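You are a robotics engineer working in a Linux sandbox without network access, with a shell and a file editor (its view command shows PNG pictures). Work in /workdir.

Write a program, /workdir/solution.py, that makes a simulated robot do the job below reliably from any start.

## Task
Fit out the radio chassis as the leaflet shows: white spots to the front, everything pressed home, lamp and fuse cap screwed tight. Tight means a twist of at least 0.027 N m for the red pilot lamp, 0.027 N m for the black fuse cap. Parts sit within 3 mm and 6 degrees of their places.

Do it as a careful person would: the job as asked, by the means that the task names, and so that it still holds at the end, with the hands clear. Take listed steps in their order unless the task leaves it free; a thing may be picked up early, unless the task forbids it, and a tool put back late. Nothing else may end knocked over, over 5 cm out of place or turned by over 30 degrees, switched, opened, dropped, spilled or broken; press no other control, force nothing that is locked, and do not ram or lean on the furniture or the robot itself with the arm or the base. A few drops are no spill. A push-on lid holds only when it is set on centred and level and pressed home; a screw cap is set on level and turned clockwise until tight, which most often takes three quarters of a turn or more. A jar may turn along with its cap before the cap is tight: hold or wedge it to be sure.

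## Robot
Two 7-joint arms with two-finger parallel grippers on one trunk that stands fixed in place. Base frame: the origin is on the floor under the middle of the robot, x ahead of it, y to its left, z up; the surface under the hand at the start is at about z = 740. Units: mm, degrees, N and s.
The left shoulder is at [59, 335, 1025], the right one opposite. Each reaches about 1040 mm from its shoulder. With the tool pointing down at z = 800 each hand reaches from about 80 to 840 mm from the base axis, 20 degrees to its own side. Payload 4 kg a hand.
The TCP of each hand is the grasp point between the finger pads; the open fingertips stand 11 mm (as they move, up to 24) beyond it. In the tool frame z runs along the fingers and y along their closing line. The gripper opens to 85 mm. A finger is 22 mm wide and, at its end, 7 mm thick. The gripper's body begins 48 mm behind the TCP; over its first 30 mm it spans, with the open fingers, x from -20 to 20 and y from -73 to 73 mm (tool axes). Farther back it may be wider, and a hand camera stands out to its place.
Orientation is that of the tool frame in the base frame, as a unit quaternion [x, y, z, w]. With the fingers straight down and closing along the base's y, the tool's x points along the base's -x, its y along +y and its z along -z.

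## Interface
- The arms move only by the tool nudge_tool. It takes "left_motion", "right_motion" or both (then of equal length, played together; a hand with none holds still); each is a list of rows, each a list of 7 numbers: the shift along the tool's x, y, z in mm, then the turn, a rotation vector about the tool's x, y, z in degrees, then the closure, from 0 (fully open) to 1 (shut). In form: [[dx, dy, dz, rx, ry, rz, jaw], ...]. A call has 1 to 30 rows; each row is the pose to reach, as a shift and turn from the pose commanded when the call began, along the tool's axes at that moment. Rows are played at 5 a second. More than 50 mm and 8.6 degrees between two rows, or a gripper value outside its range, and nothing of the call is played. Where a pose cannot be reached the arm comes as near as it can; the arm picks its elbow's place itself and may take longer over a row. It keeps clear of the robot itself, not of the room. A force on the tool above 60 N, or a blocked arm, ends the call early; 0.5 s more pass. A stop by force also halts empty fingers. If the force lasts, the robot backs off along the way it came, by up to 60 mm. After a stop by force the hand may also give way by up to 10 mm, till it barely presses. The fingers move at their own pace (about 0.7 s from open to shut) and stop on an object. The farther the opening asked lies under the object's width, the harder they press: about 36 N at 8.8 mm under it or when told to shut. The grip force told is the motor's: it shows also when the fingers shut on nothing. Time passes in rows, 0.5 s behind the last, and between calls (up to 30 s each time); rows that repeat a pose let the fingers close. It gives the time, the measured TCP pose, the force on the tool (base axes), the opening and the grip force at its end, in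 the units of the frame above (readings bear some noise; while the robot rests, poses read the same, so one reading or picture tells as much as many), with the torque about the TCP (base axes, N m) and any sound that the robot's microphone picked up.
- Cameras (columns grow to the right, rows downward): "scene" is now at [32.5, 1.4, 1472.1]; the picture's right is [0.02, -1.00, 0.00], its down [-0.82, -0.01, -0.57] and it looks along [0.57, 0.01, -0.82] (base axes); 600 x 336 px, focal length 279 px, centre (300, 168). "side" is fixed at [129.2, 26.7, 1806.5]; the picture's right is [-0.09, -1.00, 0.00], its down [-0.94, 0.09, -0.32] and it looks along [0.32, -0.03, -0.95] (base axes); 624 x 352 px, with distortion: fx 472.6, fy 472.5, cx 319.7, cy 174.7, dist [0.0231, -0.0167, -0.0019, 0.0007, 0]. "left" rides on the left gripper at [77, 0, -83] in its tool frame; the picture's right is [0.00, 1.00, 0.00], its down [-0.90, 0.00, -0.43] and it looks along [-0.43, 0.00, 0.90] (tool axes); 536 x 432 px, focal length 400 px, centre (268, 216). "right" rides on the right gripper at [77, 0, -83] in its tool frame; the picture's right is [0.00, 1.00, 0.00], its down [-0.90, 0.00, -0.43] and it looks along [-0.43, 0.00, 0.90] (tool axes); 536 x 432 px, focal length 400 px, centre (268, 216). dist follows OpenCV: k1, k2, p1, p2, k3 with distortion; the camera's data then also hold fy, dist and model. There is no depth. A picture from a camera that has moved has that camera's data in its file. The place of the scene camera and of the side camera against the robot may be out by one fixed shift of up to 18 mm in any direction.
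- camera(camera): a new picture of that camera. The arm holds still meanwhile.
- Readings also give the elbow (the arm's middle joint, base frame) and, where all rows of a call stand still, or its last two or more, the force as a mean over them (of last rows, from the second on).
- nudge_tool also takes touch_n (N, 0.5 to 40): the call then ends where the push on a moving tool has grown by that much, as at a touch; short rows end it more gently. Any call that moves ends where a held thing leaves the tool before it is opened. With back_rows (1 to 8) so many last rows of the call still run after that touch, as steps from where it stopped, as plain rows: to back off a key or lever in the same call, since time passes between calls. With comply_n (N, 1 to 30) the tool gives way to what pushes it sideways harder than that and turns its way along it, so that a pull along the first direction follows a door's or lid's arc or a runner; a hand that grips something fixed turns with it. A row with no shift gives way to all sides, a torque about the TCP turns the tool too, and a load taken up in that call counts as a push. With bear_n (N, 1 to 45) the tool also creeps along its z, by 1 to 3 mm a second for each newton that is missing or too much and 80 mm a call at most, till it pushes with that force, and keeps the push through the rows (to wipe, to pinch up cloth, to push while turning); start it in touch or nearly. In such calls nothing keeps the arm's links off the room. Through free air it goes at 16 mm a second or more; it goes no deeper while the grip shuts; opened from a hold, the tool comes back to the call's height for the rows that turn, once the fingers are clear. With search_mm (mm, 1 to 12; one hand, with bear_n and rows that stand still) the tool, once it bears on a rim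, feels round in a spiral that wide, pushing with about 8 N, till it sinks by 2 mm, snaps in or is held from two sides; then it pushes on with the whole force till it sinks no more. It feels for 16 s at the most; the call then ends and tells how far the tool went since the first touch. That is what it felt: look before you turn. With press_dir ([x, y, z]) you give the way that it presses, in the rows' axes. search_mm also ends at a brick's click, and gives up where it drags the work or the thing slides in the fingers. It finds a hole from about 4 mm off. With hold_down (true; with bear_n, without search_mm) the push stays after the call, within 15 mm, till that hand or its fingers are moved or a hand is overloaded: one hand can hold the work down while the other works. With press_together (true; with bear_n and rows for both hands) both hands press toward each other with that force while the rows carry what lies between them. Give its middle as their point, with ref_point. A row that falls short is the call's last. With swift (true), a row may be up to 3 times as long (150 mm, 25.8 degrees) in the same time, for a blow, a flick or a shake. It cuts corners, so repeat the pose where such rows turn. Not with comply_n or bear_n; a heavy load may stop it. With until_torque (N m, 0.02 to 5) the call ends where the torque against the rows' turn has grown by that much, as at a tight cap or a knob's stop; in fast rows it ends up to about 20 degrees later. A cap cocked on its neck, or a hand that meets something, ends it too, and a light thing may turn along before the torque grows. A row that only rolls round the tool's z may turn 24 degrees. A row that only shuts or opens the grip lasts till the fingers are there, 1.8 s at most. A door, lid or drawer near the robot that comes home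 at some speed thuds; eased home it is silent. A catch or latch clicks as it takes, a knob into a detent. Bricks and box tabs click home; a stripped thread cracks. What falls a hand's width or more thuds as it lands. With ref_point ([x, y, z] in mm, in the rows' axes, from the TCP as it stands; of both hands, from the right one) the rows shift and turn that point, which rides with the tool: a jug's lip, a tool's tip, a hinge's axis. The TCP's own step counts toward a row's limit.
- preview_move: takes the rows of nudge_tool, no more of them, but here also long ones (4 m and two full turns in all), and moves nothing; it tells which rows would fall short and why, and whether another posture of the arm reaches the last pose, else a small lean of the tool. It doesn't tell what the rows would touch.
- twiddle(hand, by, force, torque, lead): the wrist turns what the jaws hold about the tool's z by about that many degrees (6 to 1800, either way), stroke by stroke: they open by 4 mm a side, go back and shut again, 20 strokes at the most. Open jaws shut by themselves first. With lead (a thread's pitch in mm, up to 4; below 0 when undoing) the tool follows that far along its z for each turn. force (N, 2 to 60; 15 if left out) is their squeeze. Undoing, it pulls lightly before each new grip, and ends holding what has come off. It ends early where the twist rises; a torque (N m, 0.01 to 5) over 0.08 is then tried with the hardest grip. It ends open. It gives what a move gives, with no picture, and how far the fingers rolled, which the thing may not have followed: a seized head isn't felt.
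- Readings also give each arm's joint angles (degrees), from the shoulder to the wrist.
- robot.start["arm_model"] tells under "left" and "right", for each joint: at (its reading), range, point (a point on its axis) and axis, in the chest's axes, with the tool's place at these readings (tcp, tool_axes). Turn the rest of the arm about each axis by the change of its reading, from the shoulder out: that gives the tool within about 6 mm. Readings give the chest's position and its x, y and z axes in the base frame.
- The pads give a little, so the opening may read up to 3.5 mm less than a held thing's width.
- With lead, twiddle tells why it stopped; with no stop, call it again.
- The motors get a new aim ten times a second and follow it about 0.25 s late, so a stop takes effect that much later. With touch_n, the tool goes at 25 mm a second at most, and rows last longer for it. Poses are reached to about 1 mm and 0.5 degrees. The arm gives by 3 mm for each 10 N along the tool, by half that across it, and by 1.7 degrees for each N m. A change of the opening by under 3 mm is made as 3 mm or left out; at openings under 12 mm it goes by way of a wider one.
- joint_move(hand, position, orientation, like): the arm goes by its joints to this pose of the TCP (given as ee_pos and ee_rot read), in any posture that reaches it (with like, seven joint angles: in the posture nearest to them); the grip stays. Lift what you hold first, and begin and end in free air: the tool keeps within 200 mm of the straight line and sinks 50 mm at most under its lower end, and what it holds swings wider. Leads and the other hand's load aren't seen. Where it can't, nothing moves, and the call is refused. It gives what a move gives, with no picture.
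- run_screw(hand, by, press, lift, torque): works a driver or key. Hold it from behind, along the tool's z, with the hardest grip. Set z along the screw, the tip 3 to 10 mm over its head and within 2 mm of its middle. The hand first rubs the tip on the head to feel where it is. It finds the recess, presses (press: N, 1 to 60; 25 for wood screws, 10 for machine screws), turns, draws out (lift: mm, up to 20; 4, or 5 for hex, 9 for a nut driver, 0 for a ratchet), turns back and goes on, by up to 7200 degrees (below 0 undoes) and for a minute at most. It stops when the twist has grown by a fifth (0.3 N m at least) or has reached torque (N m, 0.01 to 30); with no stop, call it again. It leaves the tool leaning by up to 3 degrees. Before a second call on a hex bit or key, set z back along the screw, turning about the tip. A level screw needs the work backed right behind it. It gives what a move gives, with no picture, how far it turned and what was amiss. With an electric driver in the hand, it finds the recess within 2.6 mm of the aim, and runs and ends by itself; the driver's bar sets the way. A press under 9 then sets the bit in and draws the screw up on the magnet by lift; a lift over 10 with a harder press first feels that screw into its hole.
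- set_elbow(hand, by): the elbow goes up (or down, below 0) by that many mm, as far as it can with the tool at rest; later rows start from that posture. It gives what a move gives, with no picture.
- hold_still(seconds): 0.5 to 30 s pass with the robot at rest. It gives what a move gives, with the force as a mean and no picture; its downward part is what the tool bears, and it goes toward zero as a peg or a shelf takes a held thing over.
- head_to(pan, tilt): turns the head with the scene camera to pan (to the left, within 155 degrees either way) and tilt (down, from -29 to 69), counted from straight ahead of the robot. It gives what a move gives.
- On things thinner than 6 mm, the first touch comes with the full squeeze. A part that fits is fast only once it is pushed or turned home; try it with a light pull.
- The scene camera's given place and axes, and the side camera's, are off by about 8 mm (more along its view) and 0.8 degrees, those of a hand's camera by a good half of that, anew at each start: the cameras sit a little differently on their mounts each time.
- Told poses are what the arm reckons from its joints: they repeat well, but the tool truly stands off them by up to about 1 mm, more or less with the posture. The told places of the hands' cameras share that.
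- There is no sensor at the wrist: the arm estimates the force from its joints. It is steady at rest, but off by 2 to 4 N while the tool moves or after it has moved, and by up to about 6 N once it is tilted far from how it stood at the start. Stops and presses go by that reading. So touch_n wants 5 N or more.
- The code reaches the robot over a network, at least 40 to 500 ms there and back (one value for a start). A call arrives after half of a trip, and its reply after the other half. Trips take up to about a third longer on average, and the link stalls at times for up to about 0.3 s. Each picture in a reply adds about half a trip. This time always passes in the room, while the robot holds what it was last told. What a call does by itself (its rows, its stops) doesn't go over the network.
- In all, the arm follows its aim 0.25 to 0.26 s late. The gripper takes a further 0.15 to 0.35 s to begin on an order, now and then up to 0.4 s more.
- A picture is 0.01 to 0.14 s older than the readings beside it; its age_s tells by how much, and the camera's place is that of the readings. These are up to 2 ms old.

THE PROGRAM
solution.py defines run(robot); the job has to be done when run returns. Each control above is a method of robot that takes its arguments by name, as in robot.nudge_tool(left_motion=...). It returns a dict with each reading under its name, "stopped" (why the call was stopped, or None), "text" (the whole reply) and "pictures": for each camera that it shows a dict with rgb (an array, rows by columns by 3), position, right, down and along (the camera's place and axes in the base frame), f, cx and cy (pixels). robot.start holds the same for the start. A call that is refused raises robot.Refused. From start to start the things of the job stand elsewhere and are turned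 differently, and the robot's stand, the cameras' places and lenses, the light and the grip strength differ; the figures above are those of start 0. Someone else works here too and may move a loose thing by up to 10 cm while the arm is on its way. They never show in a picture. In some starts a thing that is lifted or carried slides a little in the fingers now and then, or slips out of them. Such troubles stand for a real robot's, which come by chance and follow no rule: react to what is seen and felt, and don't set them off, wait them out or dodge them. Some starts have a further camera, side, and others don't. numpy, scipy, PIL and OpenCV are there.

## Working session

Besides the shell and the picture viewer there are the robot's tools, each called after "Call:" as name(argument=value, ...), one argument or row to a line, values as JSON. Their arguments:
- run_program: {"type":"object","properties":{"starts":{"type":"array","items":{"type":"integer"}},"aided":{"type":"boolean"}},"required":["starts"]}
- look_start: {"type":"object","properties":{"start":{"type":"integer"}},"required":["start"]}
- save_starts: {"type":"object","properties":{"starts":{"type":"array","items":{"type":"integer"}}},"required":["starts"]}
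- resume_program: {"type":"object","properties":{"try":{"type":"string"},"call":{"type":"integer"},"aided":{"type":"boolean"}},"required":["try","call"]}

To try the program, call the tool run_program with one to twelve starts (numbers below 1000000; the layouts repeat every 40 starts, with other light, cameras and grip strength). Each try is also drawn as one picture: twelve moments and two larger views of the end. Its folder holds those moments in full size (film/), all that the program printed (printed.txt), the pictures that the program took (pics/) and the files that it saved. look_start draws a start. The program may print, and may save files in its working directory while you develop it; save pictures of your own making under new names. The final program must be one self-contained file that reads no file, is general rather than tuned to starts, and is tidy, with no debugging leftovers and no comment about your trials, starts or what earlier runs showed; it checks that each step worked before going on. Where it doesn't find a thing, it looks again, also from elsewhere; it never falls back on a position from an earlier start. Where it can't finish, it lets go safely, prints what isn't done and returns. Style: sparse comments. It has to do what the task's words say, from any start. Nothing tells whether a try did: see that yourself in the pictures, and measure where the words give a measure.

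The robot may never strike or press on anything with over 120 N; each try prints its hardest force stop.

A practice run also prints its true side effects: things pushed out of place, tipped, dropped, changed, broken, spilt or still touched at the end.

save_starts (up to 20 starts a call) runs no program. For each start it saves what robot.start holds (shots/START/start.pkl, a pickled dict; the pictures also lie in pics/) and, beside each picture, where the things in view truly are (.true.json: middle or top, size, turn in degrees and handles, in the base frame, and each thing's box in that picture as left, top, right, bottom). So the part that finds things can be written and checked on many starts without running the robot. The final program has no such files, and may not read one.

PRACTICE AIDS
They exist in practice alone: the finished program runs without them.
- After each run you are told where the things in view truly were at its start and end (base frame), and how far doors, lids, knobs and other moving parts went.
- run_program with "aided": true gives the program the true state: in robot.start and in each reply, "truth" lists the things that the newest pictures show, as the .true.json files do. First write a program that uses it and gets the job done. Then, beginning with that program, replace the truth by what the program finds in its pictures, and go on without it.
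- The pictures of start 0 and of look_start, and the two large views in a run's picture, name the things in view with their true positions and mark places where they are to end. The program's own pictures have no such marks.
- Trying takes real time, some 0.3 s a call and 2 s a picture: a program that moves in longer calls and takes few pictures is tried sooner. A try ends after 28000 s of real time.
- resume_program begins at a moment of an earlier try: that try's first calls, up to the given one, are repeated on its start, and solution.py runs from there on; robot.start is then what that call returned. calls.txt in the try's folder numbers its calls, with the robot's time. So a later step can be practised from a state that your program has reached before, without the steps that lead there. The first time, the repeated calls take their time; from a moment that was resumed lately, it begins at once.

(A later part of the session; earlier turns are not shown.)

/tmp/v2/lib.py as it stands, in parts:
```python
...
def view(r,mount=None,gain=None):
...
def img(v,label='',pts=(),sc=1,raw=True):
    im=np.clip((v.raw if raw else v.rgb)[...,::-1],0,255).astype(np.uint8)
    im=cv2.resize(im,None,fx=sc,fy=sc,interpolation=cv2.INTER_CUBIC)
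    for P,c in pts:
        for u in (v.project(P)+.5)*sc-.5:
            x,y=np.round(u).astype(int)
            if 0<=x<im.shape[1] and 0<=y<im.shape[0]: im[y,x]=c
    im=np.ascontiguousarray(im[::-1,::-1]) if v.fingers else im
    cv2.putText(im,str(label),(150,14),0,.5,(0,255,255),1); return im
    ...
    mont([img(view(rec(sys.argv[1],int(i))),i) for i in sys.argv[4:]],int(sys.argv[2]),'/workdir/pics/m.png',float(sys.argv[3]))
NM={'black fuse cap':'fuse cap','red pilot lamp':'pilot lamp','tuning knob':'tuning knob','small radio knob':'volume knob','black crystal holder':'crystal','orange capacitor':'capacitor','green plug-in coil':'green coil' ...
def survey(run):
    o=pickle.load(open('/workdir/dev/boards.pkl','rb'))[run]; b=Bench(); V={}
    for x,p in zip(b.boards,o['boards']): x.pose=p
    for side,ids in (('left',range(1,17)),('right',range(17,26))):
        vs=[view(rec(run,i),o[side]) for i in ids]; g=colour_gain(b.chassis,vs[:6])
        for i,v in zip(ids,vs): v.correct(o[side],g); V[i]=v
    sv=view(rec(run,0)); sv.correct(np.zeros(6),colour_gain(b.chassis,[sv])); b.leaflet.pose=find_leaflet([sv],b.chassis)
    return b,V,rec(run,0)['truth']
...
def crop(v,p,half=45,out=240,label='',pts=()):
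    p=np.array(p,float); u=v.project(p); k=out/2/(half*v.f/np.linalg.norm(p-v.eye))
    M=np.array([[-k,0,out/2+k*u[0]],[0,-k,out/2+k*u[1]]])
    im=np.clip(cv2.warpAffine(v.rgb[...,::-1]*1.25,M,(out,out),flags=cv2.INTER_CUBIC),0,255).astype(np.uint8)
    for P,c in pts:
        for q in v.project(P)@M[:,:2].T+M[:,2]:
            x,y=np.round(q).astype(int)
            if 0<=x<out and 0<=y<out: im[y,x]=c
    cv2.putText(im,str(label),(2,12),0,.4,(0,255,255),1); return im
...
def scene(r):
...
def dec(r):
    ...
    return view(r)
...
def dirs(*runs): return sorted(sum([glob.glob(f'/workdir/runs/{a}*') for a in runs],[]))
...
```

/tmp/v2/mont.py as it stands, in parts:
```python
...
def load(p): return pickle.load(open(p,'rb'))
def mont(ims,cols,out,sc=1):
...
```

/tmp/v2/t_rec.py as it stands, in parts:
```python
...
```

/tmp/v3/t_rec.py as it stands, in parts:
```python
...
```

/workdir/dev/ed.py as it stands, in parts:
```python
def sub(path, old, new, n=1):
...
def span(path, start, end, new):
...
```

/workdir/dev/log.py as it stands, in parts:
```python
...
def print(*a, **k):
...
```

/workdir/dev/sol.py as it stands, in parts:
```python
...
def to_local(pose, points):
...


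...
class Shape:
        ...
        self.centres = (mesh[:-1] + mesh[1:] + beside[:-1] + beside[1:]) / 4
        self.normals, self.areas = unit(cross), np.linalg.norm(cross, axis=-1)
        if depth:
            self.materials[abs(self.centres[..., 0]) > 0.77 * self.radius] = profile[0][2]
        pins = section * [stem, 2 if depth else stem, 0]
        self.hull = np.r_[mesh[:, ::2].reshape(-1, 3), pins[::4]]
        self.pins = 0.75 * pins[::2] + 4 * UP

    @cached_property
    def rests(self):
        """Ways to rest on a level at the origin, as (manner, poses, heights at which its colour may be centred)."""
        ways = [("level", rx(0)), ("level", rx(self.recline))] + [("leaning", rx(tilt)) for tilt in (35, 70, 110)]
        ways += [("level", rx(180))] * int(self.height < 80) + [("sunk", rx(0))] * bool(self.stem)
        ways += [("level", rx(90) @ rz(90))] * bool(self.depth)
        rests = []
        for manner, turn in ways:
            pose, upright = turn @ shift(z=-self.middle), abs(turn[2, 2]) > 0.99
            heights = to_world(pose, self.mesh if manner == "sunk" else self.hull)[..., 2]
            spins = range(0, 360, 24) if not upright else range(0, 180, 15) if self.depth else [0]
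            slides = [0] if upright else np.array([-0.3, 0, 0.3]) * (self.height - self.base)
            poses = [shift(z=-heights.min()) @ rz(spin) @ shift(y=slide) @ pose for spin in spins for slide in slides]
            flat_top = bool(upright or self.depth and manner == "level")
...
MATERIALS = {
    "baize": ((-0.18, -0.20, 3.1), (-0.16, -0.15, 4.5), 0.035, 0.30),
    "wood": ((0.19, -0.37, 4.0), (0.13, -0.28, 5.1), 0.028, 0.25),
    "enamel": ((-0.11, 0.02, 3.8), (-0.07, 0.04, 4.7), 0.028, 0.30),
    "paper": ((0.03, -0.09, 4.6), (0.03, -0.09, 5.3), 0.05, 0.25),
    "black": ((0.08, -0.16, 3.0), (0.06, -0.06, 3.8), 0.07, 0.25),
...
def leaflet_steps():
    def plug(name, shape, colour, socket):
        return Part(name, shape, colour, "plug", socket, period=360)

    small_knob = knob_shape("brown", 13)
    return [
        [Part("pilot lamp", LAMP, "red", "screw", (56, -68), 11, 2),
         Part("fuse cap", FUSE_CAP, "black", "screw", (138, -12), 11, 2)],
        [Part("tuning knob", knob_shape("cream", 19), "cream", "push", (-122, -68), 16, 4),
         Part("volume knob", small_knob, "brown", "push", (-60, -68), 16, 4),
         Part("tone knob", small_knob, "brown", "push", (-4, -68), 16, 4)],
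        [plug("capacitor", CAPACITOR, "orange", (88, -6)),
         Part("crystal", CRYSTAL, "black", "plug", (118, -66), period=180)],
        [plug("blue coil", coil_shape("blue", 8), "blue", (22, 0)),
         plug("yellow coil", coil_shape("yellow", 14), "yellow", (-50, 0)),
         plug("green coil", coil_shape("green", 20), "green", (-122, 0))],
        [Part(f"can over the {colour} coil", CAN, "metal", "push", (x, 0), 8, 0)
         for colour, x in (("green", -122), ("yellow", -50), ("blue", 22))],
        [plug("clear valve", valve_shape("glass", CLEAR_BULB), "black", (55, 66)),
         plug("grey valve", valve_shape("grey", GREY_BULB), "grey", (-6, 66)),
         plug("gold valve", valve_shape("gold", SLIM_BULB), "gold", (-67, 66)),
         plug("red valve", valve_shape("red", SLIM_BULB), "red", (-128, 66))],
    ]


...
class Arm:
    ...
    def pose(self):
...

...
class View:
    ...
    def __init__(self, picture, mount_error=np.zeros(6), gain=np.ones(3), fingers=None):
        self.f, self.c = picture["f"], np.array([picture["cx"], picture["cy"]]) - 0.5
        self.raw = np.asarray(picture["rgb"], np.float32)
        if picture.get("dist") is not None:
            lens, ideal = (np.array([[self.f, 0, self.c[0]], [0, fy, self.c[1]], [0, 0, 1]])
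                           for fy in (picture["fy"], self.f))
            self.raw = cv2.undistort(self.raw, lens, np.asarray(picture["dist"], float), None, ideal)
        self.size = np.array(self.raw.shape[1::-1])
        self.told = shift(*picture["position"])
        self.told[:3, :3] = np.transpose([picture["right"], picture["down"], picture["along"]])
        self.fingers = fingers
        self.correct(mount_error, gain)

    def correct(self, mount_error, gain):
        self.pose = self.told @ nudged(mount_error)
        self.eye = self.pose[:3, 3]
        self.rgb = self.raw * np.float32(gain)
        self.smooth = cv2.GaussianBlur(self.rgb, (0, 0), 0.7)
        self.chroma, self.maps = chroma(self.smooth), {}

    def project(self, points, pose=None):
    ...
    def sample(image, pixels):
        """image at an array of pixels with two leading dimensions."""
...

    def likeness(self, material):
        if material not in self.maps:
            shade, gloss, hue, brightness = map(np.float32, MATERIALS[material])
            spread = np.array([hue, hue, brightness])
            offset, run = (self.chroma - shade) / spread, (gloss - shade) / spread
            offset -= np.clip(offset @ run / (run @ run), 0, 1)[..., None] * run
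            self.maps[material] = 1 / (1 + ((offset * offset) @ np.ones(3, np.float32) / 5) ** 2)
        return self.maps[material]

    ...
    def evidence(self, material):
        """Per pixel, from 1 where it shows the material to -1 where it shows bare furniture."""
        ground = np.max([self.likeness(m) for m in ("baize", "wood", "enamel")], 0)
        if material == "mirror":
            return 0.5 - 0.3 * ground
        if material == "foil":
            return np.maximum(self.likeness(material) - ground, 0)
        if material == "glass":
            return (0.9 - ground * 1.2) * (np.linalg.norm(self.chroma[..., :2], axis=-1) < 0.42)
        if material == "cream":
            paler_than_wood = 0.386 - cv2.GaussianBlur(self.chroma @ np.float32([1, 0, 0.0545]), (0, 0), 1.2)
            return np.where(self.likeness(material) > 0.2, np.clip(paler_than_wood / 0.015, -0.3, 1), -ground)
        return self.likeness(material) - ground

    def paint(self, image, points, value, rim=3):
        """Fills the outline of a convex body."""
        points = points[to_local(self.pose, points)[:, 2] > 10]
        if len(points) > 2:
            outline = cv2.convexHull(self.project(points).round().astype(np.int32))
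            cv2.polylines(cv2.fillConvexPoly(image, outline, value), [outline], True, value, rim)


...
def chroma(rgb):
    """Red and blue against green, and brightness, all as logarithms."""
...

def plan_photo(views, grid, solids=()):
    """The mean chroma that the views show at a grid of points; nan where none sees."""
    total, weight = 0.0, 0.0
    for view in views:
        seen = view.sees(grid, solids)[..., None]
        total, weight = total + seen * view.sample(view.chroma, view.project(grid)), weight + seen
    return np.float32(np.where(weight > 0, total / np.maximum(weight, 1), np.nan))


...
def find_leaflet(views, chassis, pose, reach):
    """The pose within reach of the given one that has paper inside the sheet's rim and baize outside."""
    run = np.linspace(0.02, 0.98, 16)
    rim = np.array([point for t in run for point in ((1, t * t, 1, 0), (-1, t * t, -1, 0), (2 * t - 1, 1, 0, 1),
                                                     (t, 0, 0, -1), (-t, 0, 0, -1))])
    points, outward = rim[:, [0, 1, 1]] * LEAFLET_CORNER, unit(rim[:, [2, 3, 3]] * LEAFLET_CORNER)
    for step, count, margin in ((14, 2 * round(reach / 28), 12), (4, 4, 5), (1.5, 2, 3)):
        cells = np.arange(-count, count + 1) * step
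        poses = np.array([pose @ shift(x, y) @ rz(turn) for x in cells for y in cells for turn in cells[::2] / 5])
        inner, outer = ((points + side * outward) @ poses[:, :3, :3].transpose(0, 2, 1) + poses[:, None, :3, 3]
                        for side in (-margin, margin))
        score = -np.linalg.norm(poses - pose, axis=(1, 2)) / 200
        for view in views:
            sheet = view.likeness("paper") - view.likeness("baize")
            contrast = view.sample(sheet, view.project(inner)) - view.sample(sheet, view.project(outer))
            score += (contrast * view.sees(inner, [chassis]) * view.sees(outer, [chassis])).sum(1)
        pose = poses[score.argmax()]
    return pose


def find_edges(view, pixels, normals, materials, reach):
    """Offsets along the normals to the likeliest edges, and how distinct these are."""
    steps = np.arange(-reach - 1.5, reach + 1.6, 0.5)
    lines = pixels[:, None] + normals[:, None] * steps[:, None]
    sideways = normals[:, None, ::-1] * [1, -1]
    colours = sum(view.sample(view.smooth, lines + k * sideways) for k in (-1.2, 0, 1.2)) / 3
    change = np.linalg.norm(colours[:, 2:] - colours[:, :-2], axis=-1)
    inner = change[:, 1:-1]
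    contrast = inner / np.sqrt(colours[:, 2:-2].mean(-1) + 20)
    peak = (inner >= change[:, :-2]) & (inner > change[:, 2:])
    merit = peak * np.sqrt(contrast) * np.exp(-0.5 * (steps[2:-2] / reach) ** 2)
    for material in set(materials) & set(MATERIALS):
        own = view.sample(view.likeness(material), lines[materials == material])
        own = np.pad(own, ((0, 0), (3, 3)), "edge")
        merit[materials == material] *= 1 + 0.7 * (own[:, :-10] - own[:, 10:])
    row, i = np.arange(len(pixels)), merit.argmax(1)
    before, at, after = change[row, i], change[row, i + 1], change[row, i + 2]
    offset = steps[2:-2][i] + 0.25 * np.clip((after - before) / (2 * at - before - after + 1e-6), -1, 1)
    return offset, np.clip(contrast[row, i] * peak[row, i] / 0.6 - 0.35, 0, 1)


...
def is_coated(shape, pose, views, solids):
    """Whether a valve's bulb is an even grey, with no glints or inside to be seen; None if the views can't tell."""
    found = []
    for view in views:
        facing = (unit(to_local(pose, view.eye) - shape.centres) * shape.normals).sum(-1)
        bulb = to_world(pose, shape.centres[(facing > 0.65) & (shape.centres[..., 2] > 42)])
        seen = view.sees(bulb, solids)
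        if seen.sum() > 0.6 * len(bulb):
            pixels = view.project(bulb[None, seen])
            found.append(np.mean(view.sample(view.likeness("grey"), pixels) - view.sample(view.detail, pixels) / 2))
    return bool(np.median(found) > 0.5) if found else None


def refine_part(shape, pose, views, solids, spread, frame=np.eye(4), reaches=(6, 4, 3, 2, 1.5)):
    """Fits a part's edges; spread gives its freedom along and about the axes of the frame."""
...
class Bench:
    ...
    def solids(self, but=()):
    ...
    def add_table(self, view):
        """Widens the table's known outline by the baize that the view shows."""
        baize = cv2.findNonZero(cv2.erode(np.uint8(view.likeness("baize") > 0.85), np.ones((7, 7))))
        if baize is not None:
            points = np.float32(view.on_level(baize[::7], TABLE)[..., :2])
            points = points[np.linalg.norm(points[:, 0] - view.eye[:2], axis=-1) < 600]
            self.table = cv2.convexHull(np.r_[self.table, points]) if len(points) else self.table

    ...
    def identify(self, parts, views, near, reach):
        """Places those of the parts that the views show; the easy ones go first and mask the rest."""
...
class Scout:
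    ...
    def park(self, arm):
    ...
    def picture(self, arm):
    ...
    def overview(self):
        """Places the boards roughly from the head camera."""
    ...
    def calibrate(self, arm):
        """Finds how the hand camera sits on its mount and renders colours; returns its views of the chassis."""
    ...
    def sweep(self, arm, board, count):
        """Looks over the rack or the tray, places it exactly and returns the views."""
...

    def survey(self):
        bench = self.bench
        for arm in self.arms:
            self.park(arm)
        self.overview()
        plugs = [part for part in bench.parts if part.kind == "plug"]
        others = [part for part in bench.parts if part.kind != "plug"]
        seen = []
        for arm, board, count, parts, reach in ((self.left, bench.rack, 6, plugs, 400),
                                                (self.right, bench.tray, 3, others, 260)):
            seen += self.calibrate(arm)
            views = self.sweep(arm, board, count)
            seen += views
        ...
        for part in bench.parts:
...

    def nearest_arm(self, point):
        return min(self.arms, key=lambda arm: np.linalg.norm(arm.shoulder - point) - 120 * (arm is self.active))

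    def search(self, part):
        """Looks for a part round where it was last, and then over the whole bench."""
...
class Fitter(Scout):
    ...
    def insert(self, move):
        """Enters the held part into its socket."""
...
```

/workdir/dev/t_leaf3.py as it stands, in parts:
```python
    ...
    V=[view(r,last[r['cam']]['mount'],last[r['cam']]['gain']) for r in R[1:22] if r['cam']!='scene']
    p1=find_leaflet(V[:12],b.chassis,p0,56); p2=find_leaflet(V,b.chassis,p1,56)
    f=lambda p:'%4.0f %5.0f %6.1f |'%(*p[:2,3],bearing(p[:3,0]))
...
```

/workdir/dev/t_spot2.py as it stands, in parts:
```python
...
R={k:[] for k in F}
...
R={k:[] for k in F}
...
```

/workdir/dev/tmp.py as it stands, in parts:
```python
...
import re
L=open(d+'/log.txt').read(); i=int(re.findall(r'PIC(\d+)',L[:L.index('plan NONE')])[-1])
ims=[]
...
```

```bash
cd /workdir && cat > /tmp/e.py <<'E'
import sys; sys.path.insert(0,'/workdir/dev')
from ed import *
sub('c_view','np.asarray(picture["rgb"], np.float32)','np.asarray(picture["rgb"], np.uint8)')
sub('c_view','''        self.rgb = self.raw * np.float32(gain)
        self.smooth = cv2.GaussianBlur(self.rgb, (0, 0), 0.7)
        self.chroma, self.maps = chroma(self.smooth), {}
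''','''        self.smooth = cv2.GaussianBlur(self.raw * np.float32(gain), (0, 0), 0.7)
        self.chroma = chroma(self.smooth)
''')
span('c_view','    def likeness(self, material):','    @cached_property\n    def glints','''    @cached_property
    def ground(self):
        """Per pixel, the likeness to bare furniture."""
        return np.max([likeness(self.chroma, material) for material in ("baize", "wood", "enamel")], 0)

''')
span('c_view','        ground = np.max([self.likeness(m)','    def paint','''        if material == "mirror":
            return 0.5 - 0.3 * self.ground
        if material == "glass":
            return (0.9 - self.ground * 1.2) * (np.linalg.norm(self.chroma[..., :2], axis=-1) < 0.42)
        own = likeness(self.chroma, material)
        if material == "foil":
            return np.maximum(own - self.ground, 0)
        if material == "cream":
            paler_than_wood = 0.386 - cv2.GaussianBlur(self.chroma @ np.float32([1, 0, 0.0545]), (0, 0), 1.2)
            return np.where(own > 0.2, np.clip(paler_than_wood / 0.015, -0.3, 1), -self.ground)
        return own - self.ground

''')
sub('c_view','''def plan_photo(''','''def likeness(chromas, material):
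    """From 1 where a chroma is the material's, anywhere between shade and gloss, to 0."""
    shade, gloss, hue, brightness = map(np.float32, MATERIALS[material])
    spread = np.array([hue, hue, brightness])
    offset, run = (chromas - shade) / spread, (gloss - shade) / spread
    offset -= np.clip(offset @ run / (run @ run), 0, 1)[..., None] * run
    return 1 / (1 + ((offset * offset) @ np.ones(3, np.float32) / 5) ** 2)


def plan_photo(''')
sub('c_view','''            sheet = view.likeness("paper") - view.likeness("baize")
''','''            sheet = likeness(view.chroma, "paper") - likeness(view.chroma, "baize")
''')
sub('c_view','own = view.sample(view.likeness(material), lines[materials == material])','own = likeness(view.sample(view.chroma, lines[materials == material]), material)')
sub('d_find','''            found.append(np.mean(view.sample(view.likeness("grey"), pixels) - view.sample(view.detail, pixels) / 2))
''','''            found.append(view.sample(likeness(view.chroma, "grey") - view.detail / 2, pixels).mean())
''')
sub('e_bench','view.likeness("baize") > 0.85','likeness(view.chroma, "baize") > 0.85')
span('g_scout','    def survey(self):','    def nearest_arm','''    def take_stock(self, arm, board, count, parts, reach):
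        """Finds the parts on and round a board."""
        bench = self.bench
        of_chassis, of_board = self.calibrate(arm), self.sweep(arm, board, count)
        bench.leaflet.pose = find_leaflet(of_chassis + of_board, bench.chassis, bench.leaflet.pose, 56)
        bench.identify(parts, of_board, board.pose[:3, 3], reach)

    def survey(self):
        bench = self.bench
        for arm in self.arms:
            self.park(arm)
        self.overview()
        self.take_stock(self.left, bench.rack, 6, [part for part in bench.parts if part.kind == "plug"], 400)
        self.take_stock(self.right, bench.tray, 3, [part for part in bench.parts if part.kind != "plug"], 260)
        for part in bench.parts:
            if not part.sure:
                with suppress(Trouble):
                    self.search(part)

''')
E
python /tmp/e.py; dev/build.sh log; cd dev; sed -i 's/(v.raw if raw else v.rgb)/(v.raw if raw else v.smooth)/; s/v.rgb\[...,::-1\]\*1.25/np.float32(v.raw[...,::-1])*1.25/' lib.py;  python t_mem.py 020_start1013 2>&1 | tail; sed -i 's/p2=find_leaflet(V,/p2=find_leaflet(V[12:],/; s/f(b.leaflet.pose),f(p0),f(p1),f(p2),.*/(p2-p1)[:2,3].round(),round(bearing(p2[:3,0])-bearing(p1[:3,0]),1),end=" ")/' t_leaf3.py; (python t_leaf3.py 0 2 > /tmp/a.txt &  python t_leaf3.py 1 2 > /tmp/b.txt; wait); cat /tmp/a.txt /tmp/b.txt; echo; (python t_rec.py crystal 0 2 | cut -d']' -f1 & python t_rec.py crystal 1 2 | cut -d']' -f1; wait);  (python t_rec.py valve 0 6 | cut -d']' -f1 & python t_rec.py valve 3 6 | cut -d']' -f1; wait)
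```

```text
built
import 94 MB 0.4 s
init 95 MB 0.4 s
survey 229 MB 14.2 s
[ 765.99 -190.36] -103.8
plan 229 MB 19.3 s
 166  6 [-0. -1.] 1.0  172 12 [2. 4.] 0.6  176 16 [ 4. -1.] 0.0  183 23 [-1. -2.] 0.0  187 27 [-3. -2.] 0.0  196 36 [-2.  1.] 0.0  200  0 [-0. -4.] -0.6  202  2 [-1. -2.] 0.0  205  5 [0. 0.] 0.6  208  8 [1. 2.] 0.0  211 11 [-0. -3.] 0.6  218 18 [-1.  0.] 0.0  215 15 [ 2. -3.] 1.0  219 19 [ 0. -1.] 0.6  221 21 [ 2. -1.] 0.6  226 26 [ 0. -1.] 0.6  229 29 [1. 1.] 0.6  250 10 [-4. -5.] 0.0 1004  4 [-1. -3.] 0.6 1009  9 [-0. -2.] 0.0 1016 16 [ 1. -1.] 0.0 1027 27 [1. 4.] 0.0 1034 34 [-1. -3.] 1.0 1037 37 [ 1. -5.] 0.0 1040  0 [ 1. -3.] -0.6 1044  4 [ 0. -6.] 0.6 1052 12 [ 0. -6.] 0.6 1062 22 [ 0. -1.] 0.6 1070 30 [-0.  3.] 0.0 1076 36 [-1.  2.] 0.0  167  7 [1. 3.] 0.6  174 14 [-0. -1.] 0.6  182 22 [ 1. -4.] 0.0  184 24 [ 0. -4.] 0.0  190 30 [-2. -4.] -0.6  199 39 [-1. -7.] 0.6  201  1 [2. 1.] 0.6  203  3 [-1. -0.] 0.0  206  6 [-2. -6.] 0.0  210 10 [-1. -1.] 0.0  214 14 [ 1. -1.] 0.6  227 27 [-3. -8.] 0.6  217 17 [-0. -7.] 0.0  220 20 [1. 0.] 0.0  225 25 [-1.  0.] 0.6  228 28 [-2. -1.] 0.0  231 31 [ 0. -2.] 0.0  251 11 [-0. -4.] 0.6 1007  7 [-2.  7.] 0.0 1013 13 [-0. -1.] 0.6 1023 23 [ 0. -4.] 0.6 1032 32 [0. 0.] 0.6 1035 35 [-2. -2.] 0.6 1038 38 [-2. -3.] 0.6 1042  2 [ 1. -4.] 0.0 1046  6 [0. 1.] 1.0 1053 13 [-2. -2.] 1.0 1064 24 [ 0. -2.] 1.0 1073 33 [0. 0.] 0.0 1079 39 [2. 1.] 0.0 
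166 bad 12 multi-view bad 5 [0.48 0.63 0.78
167 bad 24 multi-view bad 1 [0.49 0.62 0.81
105 bad 5 multi-view bad 2 [0.54 0.61 0.72
105 bad 0 multi-view bad 0 [0.48 0.64 0.83
```

```bash
cd /workdir/dev && cat ends.py; python ends.py 024
```

```text
from lib import *
I=[]
for d in dirs(*sys.argv[1:]):
    fs=sorted(glob.glob(d+'/p[0-9]*.pkl'))[-3:]; R=[pickle.load(open(f,'rb')) for f in fs]
    b,P=scene(R[0]); c=to_world(b.chassis.pose,(-30,60,45)); V=[dec(r) for r in R]
    v=max(V,key=lambda v:to_local(b.chassis.pose,v.eye)[1]); im=cv2.resize(np.clip(v.rgb[...,::-1]*1.2,0,255).astype(np.uint8),(240,194),interpolation=cv2.INTER_AREA); cv2.putText(im,d.split('start')[-1],(2,12),0,.4,(0,255,255),1); I.append(im)
mont(I,4,'/workdir/pics/m.png',1)Traceback (most recent call last):
  File "/workdir/dev/ends.py", line 6, in <module>
    v=max(V,key=lambda v:to_local(b.chassis.pose,v.eye)[1]); im=cv2.resize(np.clip(v.rgb[...,::-1]*1.2,0,255).astype(np.uint8),(240,194),interpolation=cv2.INTER_AREA); cv2.putText(im,d.split('start')[-1],(2,12),0,.4,(0,255,255),1); I.append(im)
                                                                                   ^^^^^
AttributeError: 'View' object has no attribute 'rgb'
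```

View /workdir/pics/m.png

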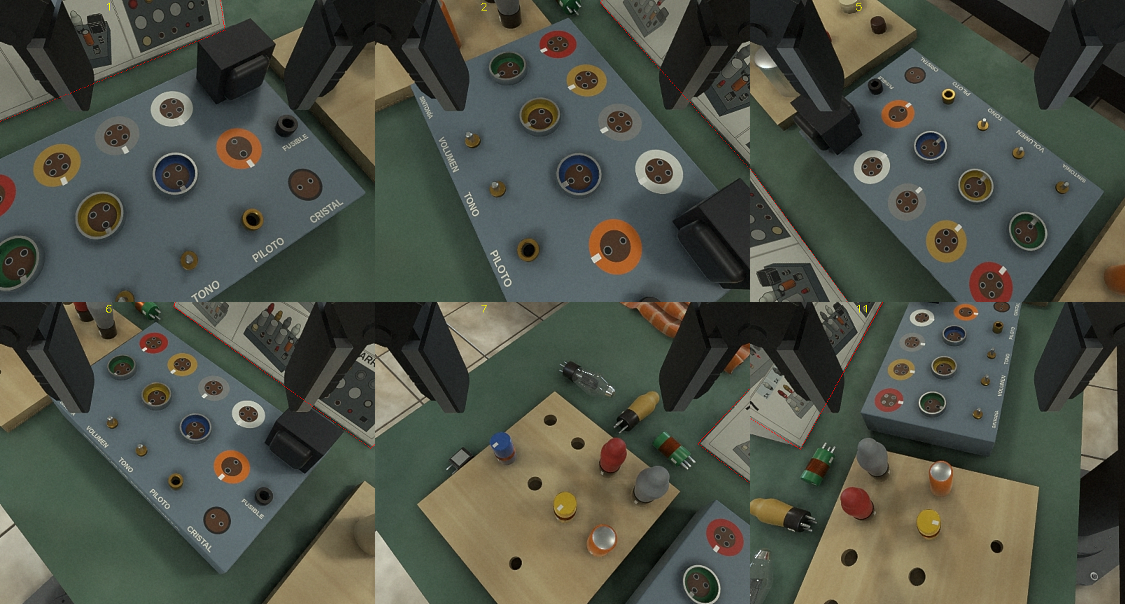

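```bash
cd /workdir/dev && cat > ends.py <<'E'
from lib import *
I=[]
for d in dirs(*sys.argv[1:]):
    fs=sorted(glob.glob(d+'/p[0-9]*.pkl'))[-3:]; R=[pickle.load(open(f,'rb')) for f in fs]
    if len(R[0]['fitted'])<17: continue
    b,P=scene(R[0]); V=[dec(r) for r in R]; out=[]
    for n in ('red valve','gold valve','grey valve','clear valve'):
        p=P[n]; pose,s=refine_part(p.shape,p.pose,V,b.solids([p]),(2,2,4,1,1,1)); out.append('%s %+.1f(%.2f)'%(n[:4],(pose-p.pose)[2,3],s))
    print(d.split('start')[-1],*out,'snaps',open(d+'/log.txt').read().count('snap'))
    v=max(V,key=lambda v:to_local(b.chassis.pose,v.eye)[1]); im=cv2.resize(np.clip(v.smooth[...,::-1]*1.2,0,255).astype(np.uint8)[::-1,::-1],(300,242),interpolation=cv2.INTER_AREA); cv2.putText(im,d.split('start')[-1],(2,12),0,.4,(0,255,255),1); I.append(im)
mont(I,4,'/workdir/pics/m.png',1)
E
python ends.py 024
```

```text
1081 red  +0.5(0.74) gold +1.3(0.70) grey -0.1(0.61) clea +0.3(0.61) snaps 15
1083 red  +0.2(0.78) gold +1.8(0.76) grey +0.1(0.68) clea +1.2(0.68) snaps 15
1085 red  +0.8(0.68) gold +1.3(0.65) grey +0.0(0.48) clea +0.4(0.54) snaps 15
1088 red  +0.6(0.76) gold +1.4(0.71) grey +0.3(0.60) clea +0.6(0.56) snaps 15
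1090 red  +1.3(0.76) gold +1.4(0.67) grey -0.8(0.60) clea -1.2(0.57) snaps 15
1091 red  +1.0(0.69) gold +1.5(0.71) grey +0.0(0.60) clea +0.5(0.59) snaps 15
1094 red  +1.6(0.69) gold +1.5(0.66) grey +0.6(0.59) clea +0.6(0.58) snaps 15
1095 red  +1.4(0.79) gold +1.7(0.71) grey +0.1(0.72) clea +0.2(0.66) snaps 15
1097 red  +0.7(0.68) gold +1.8(0.70) grey +0.3(0.58) clea +0.6(0.55) snaps 15
1098 red  +1.7(0.77) gold +2.1(0.77) grey +0.3(0.67) clea +1.1(0.64) snaps 15
1110 red  +0.3(0.77) gold +1.6(0.69) grey +0.1(0.64) clea +1.2(0.65) snaps 15
```

View /workdir/pics/m.png

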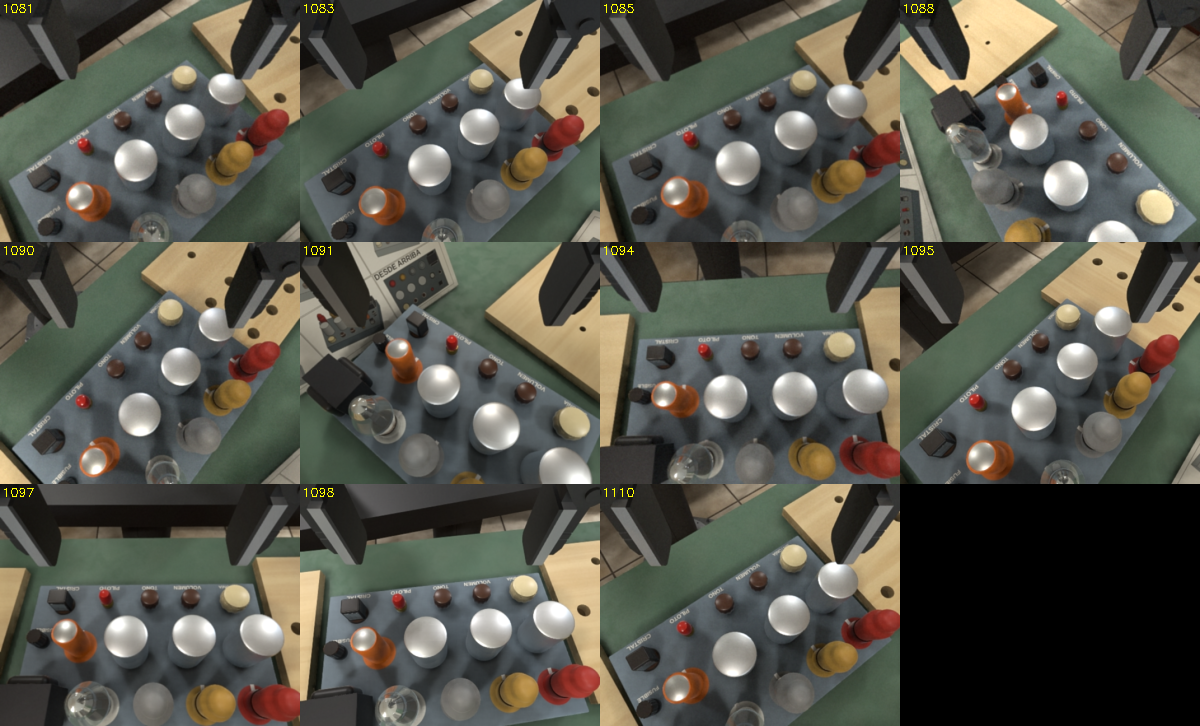

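```bash
cd /workdir && cp -r src bak/src_12; du -sh runs; df -h /workdir | tail -1
```

```text
6.4G	runs
/dev/vda        252G  8.1G   74G  10% /
```

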